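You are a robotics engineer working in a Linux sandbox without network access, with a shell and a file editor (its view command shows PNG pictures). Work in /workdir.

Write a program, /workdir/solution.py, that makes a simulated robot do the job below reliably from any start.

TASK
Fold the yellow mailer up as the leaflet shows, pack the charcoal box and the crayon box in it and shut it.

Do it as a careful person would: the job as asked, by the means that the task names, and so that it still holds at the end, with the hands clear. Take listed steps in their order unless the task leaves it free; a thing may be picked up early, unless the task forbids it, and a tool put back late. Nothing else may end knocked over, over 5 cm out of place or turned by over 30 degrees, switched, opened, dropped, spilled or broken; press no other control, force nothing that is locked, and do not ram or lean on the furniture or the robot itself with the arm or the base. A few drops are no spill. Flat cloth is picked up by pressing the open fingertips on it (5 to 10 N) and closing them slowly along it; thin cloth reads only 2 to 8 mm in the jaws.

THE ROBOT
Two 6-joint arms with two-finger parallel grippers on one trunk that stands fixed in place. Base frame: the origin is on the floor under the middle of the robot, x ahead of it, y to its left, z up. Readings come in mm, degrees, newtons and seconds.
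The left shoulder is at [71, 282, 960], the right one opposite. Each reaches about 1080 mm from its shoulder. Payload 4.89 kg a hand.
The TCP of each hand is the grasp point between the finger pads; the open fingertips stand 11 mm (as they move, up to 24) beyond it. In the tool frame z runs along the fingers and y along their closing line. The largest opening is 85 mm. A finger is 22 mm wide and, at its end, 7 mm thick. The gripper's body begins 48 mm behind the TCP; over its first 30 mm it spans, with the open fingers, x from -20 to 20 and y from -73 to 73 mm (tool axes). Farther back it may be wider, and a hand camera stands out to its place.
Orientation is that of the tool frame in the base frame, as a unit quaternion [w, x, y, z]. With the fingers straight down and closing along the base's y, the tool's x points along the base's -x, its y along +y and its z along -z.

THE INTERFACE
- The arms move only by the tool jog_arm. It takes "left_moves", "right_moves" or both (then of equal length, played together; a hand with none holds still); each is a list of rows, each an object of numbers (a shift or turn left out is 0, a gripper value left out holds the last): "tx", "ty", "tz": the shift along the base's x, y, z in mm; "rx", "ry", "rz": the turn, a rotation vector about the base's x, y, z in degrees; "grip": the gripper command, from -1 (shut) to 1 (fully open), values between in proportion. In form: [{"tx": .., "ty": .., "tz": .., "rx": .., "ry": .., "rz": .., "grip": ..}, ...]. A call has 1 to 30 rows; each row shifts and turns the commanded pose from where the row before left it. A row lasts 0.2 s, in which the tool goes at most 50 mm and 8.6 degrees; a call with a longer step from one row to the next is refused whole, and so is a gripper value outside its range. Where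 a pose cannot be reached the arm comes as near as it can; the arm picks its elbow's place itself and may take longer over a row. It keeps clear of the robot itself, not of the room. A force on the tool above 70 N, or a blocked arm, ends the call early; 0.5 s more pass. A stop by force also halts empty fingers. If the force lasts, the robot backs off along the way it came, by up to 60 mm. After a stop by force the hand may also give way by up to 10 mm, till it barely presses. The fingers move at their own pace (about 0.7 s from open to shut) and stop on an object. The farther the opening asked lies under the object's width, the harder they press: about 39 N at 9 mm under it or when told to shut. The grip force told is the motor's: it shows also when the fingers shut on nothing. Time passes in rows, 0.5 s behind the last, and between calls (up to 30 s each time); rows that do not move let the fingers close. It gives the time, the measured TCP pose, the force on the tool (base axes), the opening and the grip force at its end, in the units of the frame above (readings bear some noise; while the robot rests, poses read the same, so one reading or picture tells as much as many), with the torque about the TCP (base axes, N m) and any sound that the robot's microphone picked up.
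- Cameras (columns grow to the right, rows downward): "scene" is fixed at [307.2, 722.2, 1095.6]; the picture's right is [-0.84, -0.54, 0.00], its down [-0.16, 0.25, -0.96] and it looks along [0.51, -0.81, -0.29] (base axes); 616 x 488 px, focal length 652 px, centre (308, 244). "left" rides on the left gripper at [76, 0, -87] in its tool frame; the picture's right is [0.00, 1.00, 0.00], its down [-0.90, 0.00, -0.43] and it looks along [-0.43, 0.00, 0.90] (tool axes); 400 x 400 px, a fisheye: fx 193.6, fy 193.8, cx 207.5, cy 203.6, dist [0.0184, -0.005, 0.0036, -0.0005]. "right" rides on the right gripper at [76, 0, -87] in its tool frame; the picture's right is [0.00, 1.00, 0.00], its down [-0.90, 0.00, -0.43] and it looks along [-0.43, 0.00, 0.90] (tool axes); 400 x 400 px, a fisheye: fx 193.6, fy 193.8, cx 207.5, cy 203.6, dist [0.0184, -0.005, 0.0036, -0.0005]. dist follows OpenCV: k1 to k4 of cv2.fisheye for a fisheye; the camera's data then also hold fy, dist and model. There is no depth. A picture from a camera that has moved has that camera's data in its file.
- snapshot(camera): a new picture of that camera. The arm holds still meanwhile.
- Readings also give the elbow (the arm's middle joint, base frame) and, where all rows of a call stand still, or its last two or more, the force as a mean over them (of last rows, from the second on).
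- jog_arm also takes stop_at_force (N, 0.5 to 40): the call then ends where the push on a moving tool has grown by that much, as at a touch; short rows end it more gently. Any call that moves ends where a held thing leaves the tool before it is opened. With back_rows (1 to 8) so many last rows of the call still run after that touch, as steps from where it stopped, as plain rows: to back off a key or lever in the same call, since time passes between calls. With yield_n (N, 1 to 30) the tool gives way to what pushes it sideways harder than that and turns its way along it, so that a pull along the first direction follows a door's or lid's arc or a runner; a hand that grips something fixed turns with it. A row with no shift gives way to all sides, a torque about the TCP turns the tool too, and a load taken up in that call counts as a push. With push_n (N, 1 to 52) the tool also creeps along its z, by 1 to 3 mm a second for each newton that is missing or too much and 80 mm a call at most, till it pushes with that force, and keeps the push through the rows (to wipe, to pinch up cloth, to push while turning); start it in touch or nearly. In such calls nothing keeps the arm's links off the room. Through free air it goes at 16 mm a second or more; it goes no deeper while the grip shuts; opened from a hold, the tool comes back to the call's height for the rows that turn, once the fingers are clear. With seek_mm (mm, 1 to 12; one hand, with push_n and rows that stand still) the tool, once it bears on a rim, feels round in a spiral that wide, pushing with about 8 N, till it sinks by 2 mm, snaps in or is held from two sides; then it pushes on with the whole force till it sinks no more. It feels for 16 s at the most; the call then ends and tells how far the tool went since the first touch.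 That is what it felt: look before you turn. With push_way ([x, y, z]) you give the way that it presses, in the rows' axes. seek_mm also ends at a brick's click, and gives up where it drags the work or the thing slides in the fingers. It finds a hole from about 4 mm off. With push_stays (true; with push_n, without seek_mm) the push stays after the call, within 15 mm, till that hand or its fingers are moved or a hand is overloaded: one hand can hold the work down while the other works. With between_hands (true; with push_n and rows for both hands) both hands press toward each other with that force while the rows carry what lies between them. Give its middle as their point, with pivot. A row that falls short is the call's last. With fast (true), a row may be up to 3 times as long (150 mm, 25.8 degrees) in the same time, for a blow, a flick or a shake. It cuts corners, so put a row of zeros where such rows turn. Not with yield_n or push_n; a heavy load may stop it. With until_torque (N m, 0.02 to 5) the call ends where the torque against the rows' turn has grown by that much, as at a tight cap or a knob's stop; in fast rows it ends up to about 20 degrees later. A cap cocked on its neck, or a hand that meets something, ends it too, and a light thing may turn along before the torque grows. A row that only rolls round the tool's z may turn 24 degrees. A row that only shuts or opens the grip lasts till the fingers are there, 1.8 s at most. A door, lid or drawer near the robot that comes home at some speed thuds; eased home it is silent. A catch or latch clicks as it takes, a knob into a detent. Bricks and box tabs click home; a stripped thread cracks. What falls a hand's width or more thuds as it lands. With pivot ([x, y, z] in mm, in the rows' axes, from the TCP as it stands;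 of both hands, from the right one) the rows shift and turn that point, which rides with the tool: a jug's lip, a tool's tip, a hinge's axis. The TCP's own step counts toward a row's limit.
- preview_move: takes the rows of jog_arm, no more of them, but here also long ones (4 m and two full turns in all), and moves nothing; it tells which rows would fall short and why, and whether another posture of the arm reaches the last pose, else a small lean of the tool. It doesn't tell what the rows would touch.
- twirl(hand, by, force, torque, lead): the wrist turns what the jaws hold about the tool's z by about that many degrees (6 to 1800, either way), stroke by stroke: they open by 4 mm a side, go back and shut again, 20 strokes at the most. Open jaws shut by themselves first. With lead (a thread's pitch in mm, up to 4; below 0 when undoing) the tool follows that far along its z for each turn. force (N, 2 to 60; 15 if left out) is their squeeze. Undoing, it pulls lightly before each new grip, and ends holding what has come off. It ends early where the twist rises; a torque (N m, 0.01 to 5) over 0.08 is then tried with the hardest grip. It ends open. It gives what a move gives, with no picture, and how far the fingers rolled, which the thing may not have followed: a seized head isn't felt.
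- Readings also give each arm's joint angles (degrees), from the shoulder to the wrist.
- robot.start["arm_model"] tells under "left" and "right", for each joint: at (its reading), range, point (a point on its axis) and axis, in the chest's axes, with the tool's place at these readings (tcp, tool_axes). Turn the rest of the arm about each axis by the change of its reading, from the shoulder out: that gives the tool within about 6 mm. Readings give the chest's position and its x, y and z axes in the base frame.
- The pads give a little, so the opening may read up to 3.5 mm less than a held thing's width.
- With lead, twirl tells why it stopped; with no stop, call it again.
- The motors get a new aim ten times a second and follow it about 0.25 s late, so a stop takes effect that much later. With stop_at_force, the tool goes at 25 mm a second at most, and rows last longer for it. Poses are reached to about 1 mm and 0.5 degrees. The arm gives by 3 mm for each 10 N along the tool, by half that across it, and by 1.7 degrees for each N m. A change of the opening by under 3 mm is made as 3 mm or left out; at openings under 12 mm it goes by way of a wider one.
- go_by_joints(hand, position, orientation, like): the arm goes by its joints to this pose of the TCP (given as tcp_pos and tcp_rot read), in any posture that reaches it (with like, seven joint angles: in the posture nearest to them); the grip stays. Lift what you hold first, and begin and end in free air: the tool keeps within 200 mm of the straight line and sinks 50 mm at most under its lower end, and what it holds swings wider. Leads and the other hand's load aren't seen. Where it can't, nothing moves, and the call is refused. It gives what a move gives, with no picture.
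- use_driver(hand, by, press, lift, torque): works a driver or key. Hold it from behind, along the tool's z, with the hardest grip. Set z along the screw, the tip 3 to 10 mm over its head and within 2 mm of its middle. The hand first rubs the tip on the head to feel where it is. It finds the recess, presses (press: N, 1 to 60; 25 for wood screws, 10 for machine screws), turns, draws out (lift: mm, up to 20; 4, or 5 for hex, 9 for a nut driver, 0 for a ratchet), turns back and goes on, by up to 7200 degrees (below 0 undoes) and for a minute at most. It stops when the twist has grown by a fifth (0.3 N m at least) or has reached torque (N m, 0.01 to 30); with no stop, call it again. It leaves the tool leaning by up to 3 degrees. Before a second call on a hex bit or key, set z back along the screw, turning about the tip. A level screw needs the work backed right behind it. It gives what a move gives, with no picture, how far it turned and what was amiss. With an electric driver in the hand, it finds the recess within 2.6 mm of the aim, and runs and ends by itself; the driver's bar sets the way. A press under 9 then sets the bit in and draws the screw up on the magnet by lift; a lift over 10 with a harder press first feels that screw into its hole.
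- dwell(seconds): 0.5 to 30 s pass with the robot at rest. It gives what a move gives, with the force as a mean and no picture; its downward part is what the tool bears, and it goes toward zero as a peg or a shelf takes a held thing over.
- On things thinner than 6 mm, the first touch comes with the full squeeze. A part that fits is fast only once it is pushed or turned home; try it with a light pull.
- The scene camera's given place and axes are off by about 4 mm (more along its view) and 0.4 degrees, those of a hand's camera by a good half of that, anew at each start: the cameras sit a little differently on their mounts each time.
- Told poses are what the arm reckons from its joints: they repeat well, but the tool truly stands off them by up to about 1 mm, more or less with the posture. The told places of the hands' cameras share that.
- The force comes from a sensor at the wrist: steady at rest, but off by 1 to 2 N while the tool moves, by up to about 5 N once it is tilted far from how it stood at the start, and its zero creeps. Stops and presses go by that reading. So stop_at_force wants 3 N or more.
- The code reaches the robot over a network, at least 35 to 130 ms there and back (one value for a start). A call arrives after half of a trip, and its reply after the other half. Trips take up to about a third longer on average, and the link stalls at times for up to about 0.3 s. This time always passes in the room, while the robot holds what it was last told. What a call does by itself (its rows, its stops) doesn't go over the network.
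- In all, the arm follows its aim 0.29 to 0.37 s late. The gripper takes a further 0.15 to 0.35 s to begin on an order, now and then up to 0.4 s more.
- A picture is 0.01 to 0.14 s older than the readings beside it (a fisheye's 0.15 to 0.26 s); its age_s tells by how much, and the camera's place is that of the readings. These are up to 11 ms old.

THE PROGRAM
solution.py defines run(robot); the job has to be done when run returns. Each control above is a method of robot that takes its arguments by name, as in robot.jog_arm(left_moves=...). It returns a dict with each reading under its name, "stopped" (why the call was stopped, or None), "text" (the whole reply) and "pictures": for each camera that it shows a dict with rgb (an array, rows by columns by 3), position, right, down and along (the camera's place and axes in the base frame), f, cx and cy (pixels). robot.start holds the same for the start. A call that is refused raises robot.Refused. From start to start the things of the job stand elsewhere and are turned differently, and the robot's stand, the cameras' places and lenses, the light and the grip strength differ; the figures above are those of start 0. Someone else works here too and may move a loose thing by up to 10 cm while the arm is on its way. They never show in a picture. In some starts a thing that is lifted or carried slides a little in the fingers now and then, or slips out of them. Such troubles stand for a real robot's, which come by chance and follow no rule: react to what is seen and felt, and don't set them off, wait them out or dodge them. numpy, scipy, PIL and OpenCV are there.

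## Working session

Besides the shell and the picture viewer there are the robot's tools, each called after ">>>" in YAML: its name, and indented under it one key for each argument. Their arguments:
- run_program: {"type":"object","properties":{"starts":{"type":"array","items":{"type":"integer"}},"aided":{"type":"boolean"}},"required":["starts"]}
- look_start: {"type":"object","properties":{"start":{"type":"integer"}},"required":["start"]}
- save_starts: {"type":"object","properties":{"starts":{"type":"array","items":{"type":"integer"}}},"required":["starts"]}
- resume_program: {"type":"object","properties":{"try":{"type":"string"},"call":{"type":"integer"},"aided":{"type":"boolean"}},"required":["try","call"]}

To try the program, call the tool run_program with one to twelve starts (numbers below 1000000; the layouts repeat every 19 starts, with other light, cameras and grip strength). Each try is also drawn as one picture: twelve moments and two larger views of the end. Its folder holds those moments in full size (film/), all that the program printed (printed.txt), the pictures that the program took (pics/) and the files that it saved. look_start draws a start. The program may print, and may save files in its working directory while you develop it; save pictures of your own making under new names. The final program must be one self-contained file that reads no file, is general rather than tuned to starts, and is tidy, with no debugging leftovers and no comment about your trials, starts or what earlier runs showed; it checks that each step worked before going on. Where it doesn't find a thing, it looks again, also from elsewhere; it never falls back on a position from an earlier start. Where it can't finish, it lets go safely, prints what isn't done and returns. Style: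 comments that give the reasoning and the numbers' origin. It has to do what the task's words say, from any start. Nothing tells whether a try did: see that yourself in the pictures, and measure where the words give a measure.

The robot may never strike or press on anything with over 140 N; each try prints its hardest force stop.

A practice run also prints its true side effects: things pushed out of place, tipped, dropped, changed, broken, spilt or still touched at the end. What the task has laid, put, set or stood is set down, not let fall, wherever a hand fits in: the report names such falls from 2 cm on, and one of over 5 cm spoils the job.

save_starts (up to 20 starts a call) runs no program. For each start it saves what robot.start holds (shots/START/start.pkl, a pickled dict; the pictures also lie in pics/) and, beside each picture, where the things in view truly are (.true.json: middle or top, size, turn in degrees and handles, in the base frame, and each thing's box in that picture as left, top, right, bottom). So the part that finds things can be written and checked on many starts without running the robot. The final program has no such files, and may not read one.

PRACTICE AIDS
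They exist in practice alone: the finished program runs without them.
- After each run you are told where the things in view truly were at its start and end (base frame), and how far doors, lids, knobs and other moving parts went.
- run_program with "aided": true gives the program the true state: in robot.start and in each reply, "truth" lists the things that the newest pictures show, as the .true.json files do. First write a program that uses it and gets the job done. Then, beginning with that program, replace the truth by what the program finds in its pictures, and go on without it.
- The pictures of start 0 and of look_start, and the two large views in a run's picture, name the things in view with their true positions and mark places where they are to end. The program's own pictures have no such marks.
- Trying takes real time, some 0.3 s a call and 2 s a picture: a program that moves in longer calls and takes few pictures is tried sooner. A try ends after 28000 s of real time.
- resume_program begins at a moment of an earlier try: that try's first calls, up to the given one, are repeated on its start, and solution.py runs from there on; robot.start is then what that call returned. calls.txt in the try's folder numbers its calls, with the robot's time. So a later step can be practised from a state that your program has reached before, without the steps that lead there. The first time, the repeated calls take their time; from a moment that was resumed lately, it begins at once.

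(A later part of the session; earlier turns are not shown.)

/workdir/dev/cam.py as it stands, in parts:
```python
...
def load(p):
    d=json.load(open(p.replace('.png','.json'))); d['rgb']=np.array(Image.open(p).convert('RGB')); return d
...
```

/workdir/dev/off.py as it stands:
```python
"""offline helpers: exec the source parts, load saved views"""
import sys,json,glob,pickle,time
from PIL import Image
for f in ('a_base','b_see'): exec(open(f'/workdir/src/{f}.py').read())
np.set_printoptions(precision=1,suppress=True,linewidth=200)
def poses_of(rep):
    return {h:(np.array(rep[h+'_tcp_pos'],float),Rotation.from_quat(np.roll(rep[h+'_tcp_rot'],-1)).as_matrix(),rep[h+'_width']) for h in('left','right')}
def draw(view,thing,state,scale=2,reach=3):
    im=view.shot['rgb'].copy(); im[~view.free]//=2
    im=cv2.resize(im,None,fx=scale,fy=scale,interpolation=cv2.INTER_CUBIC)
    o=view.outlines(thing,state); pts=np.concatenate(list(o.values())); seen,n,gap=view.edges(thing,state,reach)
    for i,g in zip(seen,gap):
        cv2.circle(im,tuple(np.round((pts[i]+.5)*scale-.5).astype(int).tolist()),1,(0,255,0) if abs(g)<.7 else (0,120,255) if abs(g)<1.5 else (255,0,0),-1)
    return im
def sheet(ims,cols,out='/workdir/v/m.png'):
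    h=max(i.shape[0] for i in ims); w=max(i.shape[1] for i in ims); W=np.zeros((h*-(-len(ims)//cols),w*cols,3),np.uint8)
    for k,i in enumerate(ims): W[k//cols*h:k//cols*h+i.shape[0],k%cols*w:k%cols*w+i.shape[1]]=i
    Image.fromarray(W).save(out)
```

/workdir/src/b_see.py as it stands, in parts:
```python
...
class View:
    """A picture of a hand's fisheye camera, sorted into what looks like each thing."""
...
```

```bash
                continue
            R = rot(Z, turn) @ R
            arms.move(s, over(26, width + 26), speed=15)
            if arms.move(s, over(5, width + 26), speed=5, touch=8):
                continue
            # 4 mm under its width the carton is held with about 10 N, which does it no harm.
            arms.move(s, over(5, width + 6), over(5, width - 4), rest=4)
            try:
                arms.carrying = s
                arms.move(s, over(14, width - 4), speed=5, rest=2)
                self.check_held(s)
                return
            except Slipped:
                arms.carrying = None
                arms.move(s, (*arms.aim[s][:2], width + 26), rest=2)
        raise Failed(f'the {name} could not be picked up')

    def check_held(self, s):
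        if self.arms.reading[HAND[s] + '_finger_force'] < 2:
            raise Slipped('the fingers are empty')

    def carry(self, name, along, path_to):
        """Pick a box up and bring it somewhere; if it slips out on the way, fetch it again."""
        arms, s = self.arms, BOX_HAND[name]
        for _ in range(4):
            self.pick(name, along)
            try:
                return path_to()
            except Slipped:
                arms.carrying = None
                x, y, _ = arms.pose(s)[0]
                self.boxes[name].update(x=x, y=y)
                arms.grip(s, BOXES[name][1] + 10)
                arms.shift(s, Z * 100)
        raise Failed(f'the {name} keeps slipping out of the fingers')

    def set_down(self, s, drop, spread):
        """Lower what is carried till it bears on something, and open the fingers by spread."""
        arms = self.arms
        self.check_held(s)
        touched = arms.shift(s, -Z * drop, speed=2.5, touch=4)
        arms.carrying = None
        arms.grip(s, arms.aim[s][2] + spread, rest=4)
        return touched

    def park(self, name):
        """Put a box aside, outside the circle that the blank sweeps (235 mm) and the hands' room round it."""
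        arms, s, width = self.arms, BOX_HAND[name], BOXES[name][1]
        y = -s * max(380, -s * self.M.at(0, 45, 0)[1] + 305)

        def bring():
            arms.travel(s, place(np.array([690, y, TABLE + 14]), DOWN, width - 4), speed=25, rest=1)
            self.set_down(s, 14, 26)
        self.carry(name, 0, bring)
        self.boxes[name].update(x=690, y=y, yaw=0)
        arms.shift(s, Z * 150)

    def clear_table(self):
        self.state = self.find('mailer', {})
        for name in BOXES:
            self.boxes[name] = self.find(name, {'h': 0})
        for name in BOXES:
            self.park(name)

    # -------- bringing the blank before the robot

    def drag(self, goal):
        """Slide the flat blank toward a goal under the shut fingertips of both hands."""
        arms, start = self.arms, self.M
        turn = wrap(goal.yaw - start.yaw)

        def on_the_way(f):
            middle = start.at(0, 45, 0) * (1 - f) + goal.at(0, 45, 0) * f
            return Frame(*(middle - rot(Z, start.yaw + turn * f) @ (0, 45, 0))[:2], start.yaw + turn * f)
        # Two spots well inside the card, within reach, and side by side far enough for both hands.
        card = np.zeros((600, 600), np.uint8)
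        for _, _, _, outline in PANELS.values():
            cv2.fillPoly(card, [np.round(outline[:, :2] + 300).astype(np.int32)], 1)
        inside = cv2.distanceTransform(cv2.dilate(card, np.ones((3, 3), np.uint8)), cv2.DIST_L2, 5)[::10, ::10] >= 25
        spots = np.array([(u * 10 - 300, v * 10 - 300, CARD) for v, u in np.argwhere(inside)])
        track = np.stack([F.origin + spots @ F.R.T for F in map(on_the_way, (0, .5, 1))])
        reachable = (track[..., 0].min(0) > 600) & (track[..., 0].max(0) < 830)
        spots, x, y = spots[reachable], track[:, reachable, 0], track[:, reachable, 1]
        score = (np.minimum((y[:, :, None] - y[:, None]).min(0), 260) - .15 * abs(x[1, :, None] - x[1])
                 - .1 * abs(y[1, :, None] + y[1] - 2 * on_the_way(.5).at(0, 45, 0)[1]))
        spot = dict(zip((LEFT, RIGHT), spots[list(np.unravel_index(score.argmax(), score.shape))]))

        def both(*stations):
            return {s: [place(on_the_way(f).at(*spot[s]) + Z * up, rot(Z, turn * (f - .5)) @ DOWN, 0)
                        for f, up in stations] for s in HAND}
        arms.go(both((0, 90), (0, 6)))
        arms.go(both((0, -5)), speed=5, rest=2)        # about 10 N a hand
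        arms.go(both(*((f, -5) for f in np.linspace(.1, 1, 10))), speed=12, rest=1)
        arms.go(both((1, 5), (1, 90)))

    def square_up(self):
        bench = Frame(*BENCH)
        for _ in range(9):
            self.state = self.find('mailer', self.state)
            turn = wrap(bench.yaw - self.M.yaw)
            if abs(turn) < 3 and np.linalg.norm(bench.origin - self.M.origin) < 10:
                if self.calibrate() > .7:
                    return
            elif abs(turn) < 60:
                self.drag(bench)
            else:
                # In strokes of under 60 degrees, with the far edge kept short of the leaflet.
                F = Frame(0, 0, self.M.yaw + turn / (abs(turn) // 60 + 1))
                far = max((outline @ F.R[0]).max() for _, _, _, outline in PANELS.values())
                self.drag(Frame(905 - far, -F.at(0, 45, 0)[1], F.yaw))
        raise Failed('the blank could not be turned square')

    # -------- holding

    def hold(self, s, point, R, width, spot, force, *approach):
        self.arms.travel(s, *approach, place(point + Z * 4, R, width, spot))
        self.arms.bear_down(s, force)

    def hold_inside(self, s):
        """Press the base down from within the walls, leaning away from the other hand."""
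        M = self.M
        R = M.tool((-s * sin(15), sin(4), -1), (s, 0, 0))
        self.hold(s, M.at(s * 28, -2, CARD), R, 0, (10, 0, 0), 25,
                  place(M.at(s * 130, -35, 170), R, 0), place(M.at(s * 50, -10, 110), R, 0), place(M.at(s * 40, -2, 70), R, 0))

    def leave(self, s):
        """Take a holding hand straight up out of the walls and back to its perch."""
        arms = self.arms
        arms.let_up(s)
        pose = arms.aim[s]
        out = backed(pose, 40, 50)
        arms.move(s, out, (out[0] + self.M.way(s * 90, -15, 30), *out[1:]))
        arms.travel(s, self.perch(s))

    # -------- folding

    def lift_edge(self, s, crease, out, length, camera, push, upto):
        """Raise a flap that lies flat. No finger gets under it, but a pad pressed on its cut edge takes it
        along by friction, on an arc round the crease. The hand ends low beside the sprung-back flap."""
        arms = self.arms

        def pad(r, h, lean=6):
            return pad_pose(crease + out * r + Z * h, out, camera, lean)
        arms.travel(s, pad(length + 8, 110), pad(length + 8, 8), rest=2)
        zero = arms.force(s)
        arms.move(s, pad(length + 8, -2), speed=4, rest=3)
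        floor = -2 + np.clip((arms.force(s) - zero)[2] / arms.STIFFNESS - .3, 0, 3)
        r = length - 1.5
        arms.move(s, pad(length + 8, floor), pad(r, floor), speed=4, rest=3)
        for _ in range(4):
            lack = push - (arms.force(s) - zero) @ out
            if abs(lack) < 1.2:
                break
            r -= np.clip(lack / arms.STIFFNESS, -3, 3)
            arms.move(s, pad(r, floor), rest=3)
        arms.move(s, *(pad(r * cos(a), floor + 1 + r * sin(a)) for a in range(3, upto + 1, 3)), speed=5)
        arms.move(s, pad(r * cos(upto) + 13, r * sin(upto) + 8), pad(length + 13, r * sin(upto) - 3, 22), pad(length + 12, 6, 45))

    def raise_lid(self):
        """The back wall has no free edge, so it is first raised by the right wing of the lid beyond it."""
        arms, M = self.arms, self.M
        crease = M.at(79.8, 176, 0)

        def under_wing(r, a, width, lean=40):
            point = crease + M.way(r * cos(a) + 1.5 * sin(a), 0, 1.5 + r * sin(a) - 1.5 * cos(a))
            return pad_pose(point, M.U, -M.V, lean, width)

        def on_wing(width):        # skewed in the wing's plane, which keeps the wrist from its dead point
            pose = under_wing(18, 50, 0)
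            return about(under_wing(18, 50, width), pose[0] + pose[1][:, 2] * 24, M.way(-sin(50), 0, cos(50)), 15)
        R = M.tool((sin(35), 0, -cos(35)), (1, 0, 0))
        self.hold(LEFT, M.at(-10, 176, CARD), R, 0, (-10, 0, 0), 30, place(M.at(-10, 176, 130), R, 0))
        for _ in range(3):
            self.lift_edge(RIGHT, crease, M.U, 48.7, -M.V, 8, 45)
            arms.move(RIGHT, under_wing(40, 9, 85, 45), under_wing(38, 20, 70), under_wing(34, 35, 55), under_wing(28, 50, 40),
                      on_wing(40), on_wing(20), on_wing(3), on_wing(0), speed=8, rest=4)
            if arms.width(RIGHT) > 1.5:
                break
            arms.move(RIGHT, backed(on_wing(40), 80))
        else:
            raise Failed("the lid's wing could not be lifted")
        # The holder goes over to the base, leaning far enough for the lid to swing past upright.
        arms.let_up(LEFT)
        arms.move(LEFT, backed(arms.aim[LEFT], 40, 40))
        R = M.tool((0, sin(48), -cos(48)), (0, -1, 0))
        self.hold(LEFT, M.at(0, -40, CARD), R, 85, (10, 0, 0), 32, place(M.at(0, -40, 100), R, 85))
        raised = [about(on_wing(0), M.at(0, 54, 1.5), M.U, a) for a in range(4, 89, 4)]
        arms.move(RIGHT, *raised, speed=10)
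        # Bent forward, the wing would catch the side wall later; bent back to -25 degrees it rests flat.
        hinge, axis = M.at(79.8, 54, 1.5), M.way(0, -cos(88), -sin(88))
        arms.move(RIGHT, *(about(raised[-1], hinge, axis, -a) for a in range(5, 71, 5)), speed=10, rest=5)
        flat = about(raised[-1], hinge, axis, -50)
        arms.move(RIGHT, flat, turn=5)
        arms.grip(RIGHT, 30)
        arms.move(RIGHT, backed(arms.aim[RIGHT], 70))

    def back_wall(self):
        arms, M = self.arms, self.M
        self.raise_lid()
        R = M.tool((-.78, -.45, -.43), (0, -.8, .6))

        def behind(a, u=55):
            return place(M.at(u, 54 + 50 * cos(a) + 12 * sin(a), 1.5 + 50 * sin(a) - 12 * cos(a)), R, 0)
        arms.travel(RIGHT, place(M.at(200, 130, 90), R, 0), place(M.at(170, 130, 19), R, 0), place(M.at(55, 130, 19), R, 0))
        arms.move(RIGHT, *map(behind, (35, 45, 60, 75, 90, 100, 110, 120, 130, 138, 146, 153)), speed=9)
        arms.wait(8)
        arms.move(RIGHT, *map(behind, (140, 120, 100, 80, 60)), behind(50, 170), speed=15)
        arms.shift(RIGHT, M.way(60, 0, 100))
        arms.let_up(LEFT)
        arms.move(LEFT, backed(arms.aim[LEFT], 40, 60))
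        self.look(LEFT, RIGHT, moved={'back wall': 85, 'lid': 0, 'right lid wing': 0})

    def front_wall(self):
        arms, M = self.arms, self.M
        R = M.tool((sin(30) * cos(14), sin(14), -cos(30) * cos(14)), (0, -1, 0))
        self.hold(LEFT, M.at(-25, 25, CARD), R, 0, (0, -6 * np.sign(R[2, 1]), 0), 30, place(M.at(-40, -10, 110), R, 0),
                  place(M.at(-25, 20, 40), R, 0))
        crease = M.at(40, -54, 0)

        def under(a, r=47):        # the jaws narrow as they come over the base, to stay off the back wall
            point = crease + M.way(0, -r * cos(a) - 1.5 * sin(a), 1.5 + r * sin(a) - 1.5 * cos(a))
            return pad_pose(point, -M.V, M.U, 45, np.interp(a, (90, 120), (85, 40)))
        self.lift_edge(RIGHT, crease, -M.V, 60, M.U, 10, 39)
        arms.move(RIGHT, under(7, 52), *map(under, range(20, 151, 10)), speed=8)
        arms.wait(8)
        arms.move(RIGHT, *map(under, range(140, 39, -20)), speed=12)
        arms.move(RIGHT, backed(arms.aim[RIGHT], 40, 80))
        self.look(RIGHT, moved={'front wall': 85})

    def sweep(self, s, finger, top, back):
        """Push a flap round its upright crease to top degrees with the shut fingertips, and let it spring back."""
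        arms = self.arms
        start = finger(-10, 40, 6)
        arms.travel(s, backed(start, back), backed(start, 40), start)
        arms.move(s, *map(finger, (*range(0, int(top) - 5, 15), top)), speed=9)
        arms.wait(4)
        arms.move(s, *map(finger, (top - 15, 120, 100, 80, 65)), backed(finger(65), back), speed=20)

    def sweeper(self, s, a, twist):
        """Axes for sweep: the hand leans outward by 45 degrees and swings a little with the flap."""
        psi = np.interp(a, (0, 90, 150), twist)
        return self.M.tool((-s * cos(psi), sin(psi), -1), (0, -1, 0))

    def ear(self, s, e):
        M, wall = self.M, self.state[f'{END[e]} wall']
        up, inward = M.way(0, e * cos(wall), sin(wall)), M.way(0, -e * sin(wall), cos(wall))

        def finger(a, r=34, gap=0):
            point = M.at(s * 87.5, e * 54, 1.5) + up * 11 + (s * M.U * cos(a) + inward * sin(a)) * r
            R = self.sweeper(s, a, (-5, 0, 18) if e == BACK else (5, 0, -5))
            pose = against(point, s * M.U * sin(a) - inward * cos(a), R, gap)
            return pose[0] + Z * (TABLE + 13 - pose[0][2] - pose[1][2, 2] * tip_reach(0)), R, 0
        self.sweep(s, finger, 153, 130)

    def ears(self, s):
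        for e in END:
            self.ear(s, e)
        self.look(s, moved={f'{HAND[s]} {end} ear': 88 for end in END.values()})

    def nudge(self, s, e, to=91):
        """Push the front or back wall upright again; folding its ears has pulled it outward."""
        M = self.M
        R = M.tool((-s * .78, -.45, -.43), (0, -.8, .6)) if e == BACK else M.tool((-s * .5, .45, -.74), (0, -1, 0))

        def finger(a):
            return against(M.at(s * 62, e * (54 + 48 * cos(a)), 1.5 + 48 * sin(a)), M.way(0, e * sin(a), -cos(a)), R)
        way_in = backed(finger(55), 110, 70), backed(finger(55), 90), finger(55)
        self.arms.travel(s, *way_in)
        self.arms.move(s, finger(75), finger(to), speed=6, rest=15)
        self.arms.move(s, finger(75), *way_in[::-1], speed=25)

    def side_point(self, outer, bend, r, off=1.5):
        """(u, h) of a point on a side flap's underside, r along the inner wall, with the outer wall raised
        by outer degrees and the two creases of the wall's top bent by bend degrees together."""
        return ((90.8, 1.5) + 61 * ray(outer) + 6.7 * ray(outer + bend / 2) + r * ray(outer + bend)
                + off * ray(outer + bend - 90))

    def raise_side(self, s):
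        """Lift a side flap off the table and curl it, so that it stays high enough for the shut fingers."""
        arms, M = self.arms, self.M
        out = s * M.U

        def under(u, h, width=85):
            return pad_pose(M.at(s * u, 0, h), out, -M.V, 45, width)
        self.lift_edge(s, M.at(s * 158.5, 0, 0), out, 56.5, -M.V, 9, 42)
        curl = [under(*self.side_point(*bent, 38)) for bent in ((15, 25), (30, 35), (45, 50), (55, 65))]
        arms.move(s, under(205, 5), *curl, speed=8, rest=3)
        arms.move(s, *(under(*self.side_point(*bent, 38)) for bent in ((40, 45), (20, 25))), under(230, 25), under(240, 70), speed=15)

    def roll_side(self, s):
        arms, M = self.arms, self.M

        def inner_pad(point, lean, width):
            R = M.tool((-s * sin(lean), sin(5), -cos(lean)), (0, -1, 0))
            return place(M.at(s * point[0], 0, point[1]), R, width, (0, -np.sign(R[:, 1] @ M.U) * s * width / 2, 0))
        arms.travel(s, inner_pad((245, 90), 45, 0), inner_pad((235, 25), 45, 0))
        arms.move(s, *(inner_pad(self.side_point(*k), 45, 0) for k in ((30, 30, 30, 8), (50, 40, 30, 7), (70, 50, 30, 5))), speed=8)
        path = []
        for outer, bend, r, lean in ((76, 60, 36, 45), (84, 80, 40, 38), (87, 100, 40, 30), (88, 120, 42, 22),
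                                     (89, 135, 46, 14), (89, 150, 51, 6), (89, 156, 52, 0)):
            point, normal = self.side_point(outer, bend, r), ray(outer - 90)
            width = (1.5 - (point - (90.8, 1.5)) @ normal) / (ray(-lean) @ normal) if bend > 60 else 20
            path.append(inner_pad(point, lean, width))
        arms.move(s, *path, speed=6, turn=4, rest=2)
        R = path[-1][1]
        arms.clicked = False
        for width, h in ((25, 16), (21, 17.5), (17, 19), (13, 20.5), (10, 22), (7, 23), (4, 20), (4, 17), (4, 14)):
            arms.move(s, place(M.at(s * (92.3 - max(width, 9.6) / 2), 0, h), R, width), rest=3)
            if arms.clicked:
                break
        arms.move(s, place(M.at(s * 87.5, 0, 22), R, 5), place(M.at(s * 87.5, 0, 24), R, 30), rest=4)
        arms.move(s, place(M.at(s * 87.5, 0, 80), R, 30))
        if not arms.clicked:
            self.seat(s)
        arms.shift(s, M.way(s * 40, -10, 40))

    def seat(self, s):
        """Press a rolled wall's top till its tabs click into the base."""
        arms, M = self.arms, self.M
        R = M.tool((0, sin(5), -1), (0, -1, 0))
        arms.move(s, *(place(M.at(s * 86.5, 0, h), R, 0) for h in (84, 70)), rest=3)
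        zero = arms.force(s)[2]
        for h in range(64, 45, -3):
            arms.move(s, place(M.at(s * 86.5, 0, h), R, 0), rest=2)
            if arms.clicked or arms.force(s)[2] - zero > 38:
                break
        arms.move(s, place(M.at(s * 86.5, 0, 80), R, 0), speed=8)

    def side(self, s):
        side = HAND[s]
        for e, end in END.items():
            if self.state[f'{end} wall'] < 87:
                self.nudge(s, e)
                self.state[f'{end} wall'] = 87
        self.raise_side(s)
        self.look(s, moved={f'{side} outer wall': 28, f'{side} wall top': 10, f'{side} inner wall': 25})
        self.roll_side(s)
        self.look(s, moved={f'{side} outer wall': 89.6, f'{side} wall top': 80.5, f'{side} inner wall': 99})

    # -------- packing

    def pack(self, name):
        arms, s, width = self.arms, BOX_HAND[name], BOXES[name][1]
        M = self.M
        if name == 'crayon box':
            R, along, v, floor = M.tool(-Z, (0, -1, 0)), 10, -6, CARD
        else:
            R, along, v, floor = M.tool(-Z, (s, 0, 0)), 0, -13, CARD + 17

        def hand(u, v, h, opening=width - 4):
            return place(M.at(s * u, v, h), R, opening)

        def bring():
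            arms.travel(s, hand(230, -35, 14), hand(185, -35, 78), hand(0, -35, 78), hand(0, v, 78), speed=25)
            arms.move(s, hand(0, v, floor + 14), speed=10, rest=1)
            self.set_down(s, 14, 11)
        self.carry(name, along, bring)
        arms.move(s, hand(0, v, 70, width + 7), hand(0, -35, 85, width + 7), speed=12, rest=2)
        arms.view(s)
        arms.move(s, hand(200, -35, 130, width + 7))
        self.look(LEFT, RIGHT)

    # -------- the lid

    def lid_crease(self):
        """(v, h) of the lid's crease."""
        return (54, 1.5) + 61 * ray(self.state['back wall'])

    def pinch_lid(self, s):
        """Hold the upright lid from above, across the tuck flap's crease."""
        M = self.M
        R = M.tool(-Z, (s, 0, 0))
        self.arms.travel(s, place(M.at(s * 190, -15, 245), R, 70), place(M.at(s * 20, 55, 245), R, 70), place(M.at(s * 20, 55, 150), R, 70))
        self.arms.move(s, place(M.at(s * 20, 55, 150), R, 20), place(M.at(s * 20, 55, 150), R, 0), speed=5, rest=4)

    def wing(self, s):
        M = self.M

        def finger(a, r=35, gap=0):
            return against(M.at(s * (79.8 + r * cos(a)), 55 - r * sin(a), 117), M.way(s * sin(a), cos(a), 0),
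                           self.sweeper(s, a, (-5, 0, 18)), gap)
        self.pinch_lid(-s)
        self.arms.move(s, place(M.at(s * 230, 20, 190), self.perch(s)[1], 0))
        self.sweep(s, finger, 163, 110)
        self.look(s, moved={f'{HAND[s]} lid wing': 93})

    def unpinch(self, s):
        self.arms.grip(s, 40)
        self.arms.shift(s, Z * 95)
        self.arms.shift(s, self.M.way(s * 190, -30, 0))

    def hold_rim(self, s):
        """Press a side wall's top with both fingertips, leaning outward so that the lid passes by."""
        M = self.M
        R = M.tool((-s * sin(23), 0, -cos(23)), (s, 0, 0))
        self.hold(s, M.at(s * 84.5, -4, 66), R, 64, (-11, 0, 0), 22, place(M.at(s * 170, -4, 150), R, 64), place(M.at(s * 110, -4, 90), R, 64))

    def lid_point(self, lid, r, flap=0, beyond=0, off=0):
        """(v, h) of a point r along the lid and beyond that along the tuck flap, off the outer face's middle."""
        return (53.5, 62.5) + r * ray(90 + lid) + beyond * ray(90 + lid + flap) + off * ray(lid + flap)

    def bend_flap(self):
        arms, M = self.arms, self.M
        upright = M.tool(-Z, (LEFT, 0, 0))

        def on_flap(lid, flap, r=18, width=0):
            return place(M.at(-12, *self.lid_point(lid, 104.7, flap, r)), rot(M.U, lid + flap) @ upright, width)
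        arms.grip(LEFT, 16, rest=2)
        arms.move(LEFT, on_flap(0, 0, width=16), on_flap(0, 0), speed=12, rest=4)
        arms.move(LEFT, *(on_flap(-a / 12, a) for a in range(5, 101, 5)), speed=10, turn=5, rest=4)
        arms.move(LEFT, *(on_flap((55 - a) / 5.4, a) for a in range(100, 54, -9)), speed=10, turn=5, rest=1)
        arms.grip(LEFT, 20)
        arms.move(LEFT, on_flap(0, 55, 75, 20), speed=15)

    def shut_lid(self):
        arms, M = self.arms, self.M
        upright = M.tool(-Z, (LEFT, 0, 0))

        def on_lid(lid, r, lean, width, off=1.5):
            R = rot(M.U, lean) @ upright
            return place(M.at(-12, *self.lid_point(lid, r, off=off)), R, width, (0, np.sign(R[:, 1] @ M.V) * width / 2, 0))

        def astride(lid, flap, r):
            span = self.lid_point(lid, 74.7, off=1.5) - self.lid_point(lid, 104.7, flap, r, 1.5)
            return on_lid(lid, 74.7, np.degrees(np.arctan2(span[1], span[0])), np.hypot(*span))
        arms.move(LEFT, on_lid(0, 190, 0, 85, 10), on_lid(0, 92, -10, 85, 10), speed=25)
        arms.move(LEFT, *(on_lid(lid, r, -12, 85) for lid, r in ((0, 90), (10, 88), (20, 84), (30, 80), (40, 77), (48, 75))), speed=8)
        for flap, r in ((50, 44), (65, 40), (80, 36), (95, 32), (105, 30), (118, 29)):
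            arms.move(LEFT, astride(48, flap, r), speed=6, turn=4, rest=2)
        arms.move(LEFT, *(astride(lid, 118, 29) for lid in (54, 60, 66)), speed=5, rest=2)
        width = arms.aim[LEFT][2]
        arms.move(LEFT, on_lid(66, 74.7, 15, width), on_lid(67, 74.7, 0, width), speed=6, turn=4)
        arms.move(LEFT, *(on_lid(lid, 80, -8, 30) for lid in (75, 83, 88, 92, 95)), speed=5, rest=5)
        arms.move(LEFT, on_lid(80, 80, -8, 30), speed=5)
        arms.shift(LEFT, M.way(-60, 0, 80))

    # -------- the leaflet's steps

    def first_ears(self):
        self.ears(RIGHT)
        self.leave(LEFT)
        self.look(LEFT, RIGHT)

    def second_ears(self):
        self.hold_inside(RIGHT)
        self.ears(LEFT)

    def first_side(self):
        self.side(LEFT)
        self.leave(RIGHT)
        self.look(LEFT, RIGHT)

    def second_side(self):
        self.hold_inside(LEFT)
        self.side(RIGHT)
        self.leave(LEFT)
        self.look(LEFT, RIGHT)

    def pack_both(self):
        for name in BOXES:
            self.pack(name)

    def wings(self):
        self.wing(LEFT)
        self.unpinch(RIGHT)
        self.wing(RIGHT)

    def close(self):
        self.hold_rim(RIGHT)
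        self.bend_flap()
        self.shut_lid()
        self.leave(RIGHT)
        self.look(LEFT, RIGHT, moved={'lid': 91, 'tuck flap': 88})

    def steps(self):
        return (self.clear_table, self.square_up, self.back_wall, self.front_wall, self.first_ears, self.second_ears,
                self.first_side, self.second_side, self.pack_both, self.wings, self.close)


def run(robot):
    for step in Job(robot).steps():
        step()
EOF
cat > dev/hook.py <<'EOF'


# ======== development hook (not part of the final program) ========
import pickle, sys, time, traceback
np.set_printoptions(precision=1, suppress=True, linewidth=200)
SHORT={'front wall':'F','back wall':'B','lid':'lid','tuck flap':'tuck'}
for sd,k in(('left','L'),('right','R')):
    for n,a in(('front ear','fe'),('back ear','be'),('outer wall','o'),('wall top','t'),('inner wall','i'),('lid wing','w')): SHORT[sd+' '+n]=k+a
class Spy:
    def __init__(s,robot,n):
        s.r=robot; s.start=robot.start; s.Refused=robot.Refused; s.n=n; s.T={}; s.said={}; s.out=open('log.txt','w'); s.job=None; s.views=[]; s.see(robot.start)
    def see(s,rep):
        for t in rep.get('truth') or []: s.T[t['name'].replace('yellow mailer ','')]=dict(t,n=s.n)
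    def where(s):
        f=sys._getframe(3); o=[]
        while f:
            if isinstance(f.f_locals.get('self'),Job) and f.f_code.co_name[0]!='<': o.append(f.f_code.co_name)
            f=f.f_back
        return o[0] if o else ''
    def call(s,name,kw):
        rep=getattr(s.r,name)(**kw); s.n+=1; s.see(rep)
        now={SHORT[k]:str(round(t['now'])) for k,t in s.T.items() if k in SHORT}
        m=s.T.get('yellow mailer')
        if m: now['@']="%d,%d,%d"%(*m['centre'][:2],m['yaw'])+(f",t{m['tilt']}" if m['tilt'] else '')
        for b in BOXES:
            if b in s.T: now[b[:2]]="%d,%d,%d,%d"%(*s.T[b]['centre'],s.T[b]['yaw'])+(f",t{s.T[b]['tilt']}" if s.T[b]['tilt'] else '')
        new=' '.join(f'{k}={v}' for k,v in sorted(now.items()) if s.said.get(k)!=v); s.said=now
        o=[str(s.n),s.where()]
        if name=='jog_arm':
            hs=[h for h in('left','right') if h+'_moves' in kw]; o.append(''.join(h[0].upper() for h in hs))
            for h in hs:
                if rep[h+'_finger_force']>2: o.append('w%.1f/%.0fN'%(rep[h+'_width'],rep[h+'_finger_force']))
        else: o.append(name[:4])
        if name!='snapshot':
            R=rot(Z,-90)
            for h in('left','right'):
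                f=R.T@np.array(rep[h+'_ft_force'])
                if abs(f).max()>2.5: o.append(h[0]+','.join(str(int(round(x))) for x in f))
        o.append(new)
        if rep.get('heard'): o.append('HEARD '+str(rep['heard']))
        if rep.get('stopped'): o.append('STOP '+rep['stopped'][:90])
        if name=='jog_arm':
            o+=['TEXT '+l[:110] for l in rep['text'].split('\n')[1:] if any(k in l for k in('short','reach','limit'))]
        s.say(*o); return rep
    def say(s,*o): s.out.write(' '.join(map(str,o))+'\n'); s.out.flush()
    def jog_arm(s,**kw): return s.call('jog_arm',kw)
    def snapshot(s,**kw): return s.call('snapshot',kw)
    def dwell(s,**kw): return s.call('dwell',kw)
SPY=None
_fit=fit
def fit(views,thing,state,spread):
    out=_fit(views,thing,state,spread); x,err,share=out; T=SPY.T; t=T.get('yellow mailer' if thing=='mailer' else thing)
    o=['   FIT',thing[:6],'%.2f'%share,'%.1f,%.1f,%.1f'%(x['x'],x['y'],x['yaw'])]
    if t: o.append('err %.1f,%.1f,%.1f'%(x['x']-t['centre'][0],x['y']-t['centre'][1],wrap(x['yaw']-t['yaw'],360 if thing=='mailer' else 180)))
    for k in spread:
        if k in SHORT and (err[k]<.75*spread[k] or spread[k]>5): o.append('%s=%.0f'%(SHORT[k],x[k])+('(%+.0f)'%(x[k]-T[k]['now']) if k in T else ''))
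    if (LEFT,0) in spread: o.append(np.array([x[s,i] for s in HAND for i in range(6)]).round(2).tolist())
    SPY.say(*o)
    for v in views:
        if not hasattr(v,'png'): v.png=cv2.imencode('.png',v.shot['rgb'])[1]
    SPY.views.append(dict(n=SPY.n,thing=thing,before=dict(state),after=x,spread=spread,share=share,truth=dict(T),
        views=[dict(shot={**v.shot,'rgb':v.png},hand=v.hand,poses=v.poses) for v in views]))
    return out
_init=View.__init__
def _keep(self,shot,hand,poses): _init(self,shot,hand,poses); self.poses=poses
View.__init__=_keep
_run=run
def run(robot):
    global SPY
    saved=pickle.loads(bytes.fromhex(RESUME)) if RESUME else None
    SPY=Spy(robot,saved['n'] if saved else 0); marks={}; t0=time.time()
    steps=Job.steps
    def wrapped(job):
        skip=saved is not None
        if saved:
            job.__dict__.update(saved['job']); job.arms.__dict__.update(saved['arms'])
        for entry in steps(job):
            step=entry[-1] if isinstance(entry,tuple) else entry; name=step.__name__
            if skip and name!=saved['step']: continue
            skip=False
            marks[name]=pickle.dumps(dict(n=SPY.n,step=name,job={k:v for k,v in job.__dict__.items() if k!='arms'},arms={k:v for k,v in job.arms.__dict__.items() if k not in('robot','reading')}))
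            SPY.say('=====',name,SPY.n)
            if name==STOP_AT: return
            yield entry
    Job.steps=wrapped
    try: _run(SPY)
    except Exception: SPY.say(traceback.format_exc()); print(traceback.format_exc()[-600:])
    finally:
        Job.steps=steps; pickle.dump(marks,open('marks.pkl','wb')); pickle.dump(SPY.views,open('fits.pkl','wb'))
        print('calls',SPY.n,'real %.0fs'%(time.time()-t0),list(marks)[-1])
EOF
cat > mk.py <<'EOF'
#!/usr/bin/env python3
"""mk.py final | dev [stop_at] | resume TRY STEP [stop_at]"""
import sys,glob,pickle
src=''.join(open(f).read() for f in sorted(glob.glob('/workdir/src/*.py')))
a=sys.argv[1:]
if a[0]!='final':
    resume=''
    if a[0]=='resume':
        d=glob.glob(f'/workdir/runs/{int(a[1]):03d}_*')[0]; m=pickle.load(open(glob.glob(d+'/**/marks.pkl',recursive=True)[0],'rb'))[a[2]]
        resume=m.hex(); print(d.split('/')[-1],'call',pickle.loads(m)['n']); a=a[2:]
    src+=open('/workdir/dev/hook.py').read()+f'RESUME={resume!r}\nSTOP_AT={(a[1] if len(a)>1 else None)!r}\n'
compile(src,'solution.py','exec'); open('/workdir/solution.py','w').write(src)
EOF
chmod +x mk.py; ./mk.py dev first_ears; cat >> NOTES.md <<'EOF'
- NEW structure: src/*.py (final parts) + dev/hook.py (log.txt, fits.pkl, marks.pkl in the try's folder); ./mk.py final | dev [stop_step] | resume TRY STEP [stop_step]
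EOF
python3 -c "
import pickle
for s in range(19):
    st=pickle.load(open(f'/workdir/shots/{s}/start.pkl','rb')); print(s,st['left_tcp_pos'],st['left_tcp_rot'],st['right_tcp_pos'],st['right_tcp_rot'])" | awk 'NR%3==0 || NR==16'; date
```

```text
2 [592.4, 186.8, 987.9] [0.001, 0.0, 1.0, 0.0] [663.8, -350.7, 972.8] [0.0, 0.0, 1.0, 0.0]
5 [623.8, 304.2, 1042.6] [0.001, 0.0, 1.0, -0.001] [532.8, -174.4, 1061.7] [0.0, 0.0, 1.0, 0.0]
8 [707.4, 303.9, 1010.9] [0.0, 0.0, 1.0, 0.0] [625.9, -208.8, 1054.2] [-0.001, -0.001, 1.0, 0.0]
11 [704.1, 230.3, 1008.6] [0.0, 0.0, 1.0, 0.0] [550.3, -230.4, 1021.4] [0.0, 0.0, 1.0, 0.0]
14 [346.5, 685.1, 985.0] [0.0, 0.0, 1.0, 0.0] [546.7, -123.3, 1077.9] [0.0, 0.0, 1.0, 0.0]
15 [373.3, 649.6, 1010.3] [0.001, 0.001, 1.0, 0.0] [533.3, -172.3, 987.7] [-0.001, 0.0, 1.0, 0.0]
17 [619.6, 327.0, 1059.2] [-0.001, 0.0, 1.0, 0.0] [529.7, -183.2, 1062.8] [0.0, 0.0, 1.0, 0.0]
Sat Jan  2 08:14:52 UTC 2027
```

>>> run_program:
  starts: [1]
  aided: true

```text
start 1: the program ran to its end; ended at 99 s after 64 calls; force stops 0; side effects: none; picture: runs/027_start1/film.png
truly, at the start (base frame, mm): yellow mailer middle [630.0, 72.0, 741.0], turned -80.0 degrees; charcoal box middle [792.0, 329.0, 748.0], turned 64.0 degrees; yellow mailer inside top [634.0, 73.0, 743.0], turned -80.0 degrees; crayon box middle [685.0, -235.0, 748.0], turned 79.0 degrees; yellow mailer right inner wall middle [662.0, -114.0, 741.0], turned to 0.0 degrees (shut 90.0, open 0.0); yellow mailer right wall top middle [657.0, -81.0, 741.0], turned to 0.0 degrees (shut 90.0, open 0.0); yellow mailer right outer wall middle [651.0, -48.0, 741.0], turned to -0.0 degrees (shut 90.0, open 0.0); yellow mailer right front ear middle [567.0, -52.0,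 741.0], turned to -0.0 degrees (shut 90.0, open 0.0); yellow mailer right back ear middle [731.0, -24.0, 741.0], turned to 0.0 degrees (shut 90.0, open 0.0); yellow mailer left inner wall middle [599.0, 258.0, 741.0], turned to 0.0 degrees (shut 90.0, open 0.0); yellow mailer right lid wing middle [813.0, 0.0, 741.0], turned to 0.0 degrees (shut 90.0, open 0.0); yellow mailer left wall top middle [604.0, 225.0, 741.0], turned to 0.0 degrees (shut 90.0, open 0.0); yellow mailer front wall middle [548.0, 58.0, 741.0], turned to 0.0 degrees (shut 90.0, open 0.0); yellow mailer back wall middle [714.0, 86.0, 741.0], turned to -0.0 degrees (shut 90.0, open 0.0); yellow mailer left outer wall middle [610.0, 192.0, 741.0], turned to -0.0 degrees (shut 90.0, open 0.0); yellow mailer left front ear middle [530.0, 167.0, 741.0], turned to -0.0 degrees (shut 90.0, open 0.0)
truly, at the end (base frame, mm): yellow mailer middle [630.0, 72.0, 741.0], turned -80.0 degrees; charcoal box middle [792.0, 329.0, 748.0], turned 64.0 degrees; yellow mailer inside top [634.0, 73.0, 743.0], turned -80.0 degrees; crayon box middle [689.0, -380.0, 748.0], turned 0.0 degrees; yellow mailer left back ear middle [694.0, 196.0, 741.0], turned to 0.0 degrees (shut 90.0, open 0.0); yellow mailer left lid wing middle [779.0, 201.0, 741.0], turned to 0.0 degrees (shut 90.0, open 0.0); yellow mailer left wall top middle [604.0, 225.0, 741.0], turned to 0.0 degrees (shut 90.0, open 0.0); yellow mailer left outer wall middle [610.0, 192.0, 741.0], turned to -0.0 degrees (shut 90.0, open 0.0); yellow mailer left inner wall middle [599.0, 258.0, 741.0], turned to 0.0 degrees (shut 90.0, open 0.0); yellow mailer right inner wall middle [662.0, -114.0, 741.0], turned to 0.0 degrees (shut 90.0, open 0.0); yellow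 mailer back wall middle [714.0, 86.0, 741.0], turned to -0.0 degrees (shut 90.0, open 0.0); yellow mailer right wall top middle [657.0, -81.0, 741.0], turned to 0.0 degrees (shut 90.0, open 0.0); yellow mailer lid middle [796.0, 100.0, 741.0], turned to -0.0 degrees (shut 90.0, open 0.0); yellow mailer left front ear middle [530.0, 167.0, 741.0], turned to -0.0 degrees (shut 90.0, open 0.0); yellow mailer right outer wall middle [651.0, -48.0, 741.0], turned to -0.0 degrees (shut 90.0, open 0.0); yellow mailer tuck flap middle [874.0, 114.0, 741.0], turned to -0.0 degrees (shut 90.0, open 0.0)
truly, parts that move: yellow mailer right inner wall turns from 90 (shut) to 0 (open) degrees: 0 at the start, 0 to 0 on the way, 0 at the end; yellow mailer right wall top turns from 90 (shut) to 0 (open) degrees: 0 at the start, 0 to 0 on the way, 0 at the end; yellow mailer right outer wall turns from 90 (shut) to 0 (open) degrees: -0 at the start, -0 to -0 on the way, -0 at the end; yellow mailer right front ear turns from 90 (shut) to 0 (open) degrees: -0 at the start, -0 to -0 on the way, -0 at the end; yellow mailer right back ear turns from 90 (shut) to 0 (open) degrees: 0 at the start, 0 to 0 on the way, 0 at the end; yellow mailer left inner wall turns from 90 (shut) to 0 (open) degrees: 0 at the start, 0 to 0 on the way, 0 at the end; yellow mailer right lid wing turns from 90 (shut) to 0 (open) degrees: 0 at the start, 0 to 0 on the way, 0 at the end; yellow mailer left wall top turns from 90 (shut) to 0 (open) degrees: 0 at the start, 0 to 0 on the way, 0 at the end
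st recent call last):
  File "solution.py", line 1185, in run
    try: _run(SPY)
         ~~~~^^^^^
  File "solution.py", line 1099, in run
    step()
    ~~~~^^
  File "solution.py", line 680, in clear_table
    self.park(name)
    ~~~~~~~~~^^^^^^
  File "solution.py", line 671, in park
    self.carry(name, 0, bring)
    ~~~~~~~~~~^^^^^^^^^^^^^^^^
  File "solution.py", line 643, in carry
    self.pick(name, along)
    ~~~~~~~~~^^^^^^^^^^^^^
  File "solution.py", line 633, in pick
    raise Failed(f'the {name} could not be picked up')
<run_path>.Failed: the charcoal box could not be picked up

calls 64 real 69s clear_table
```

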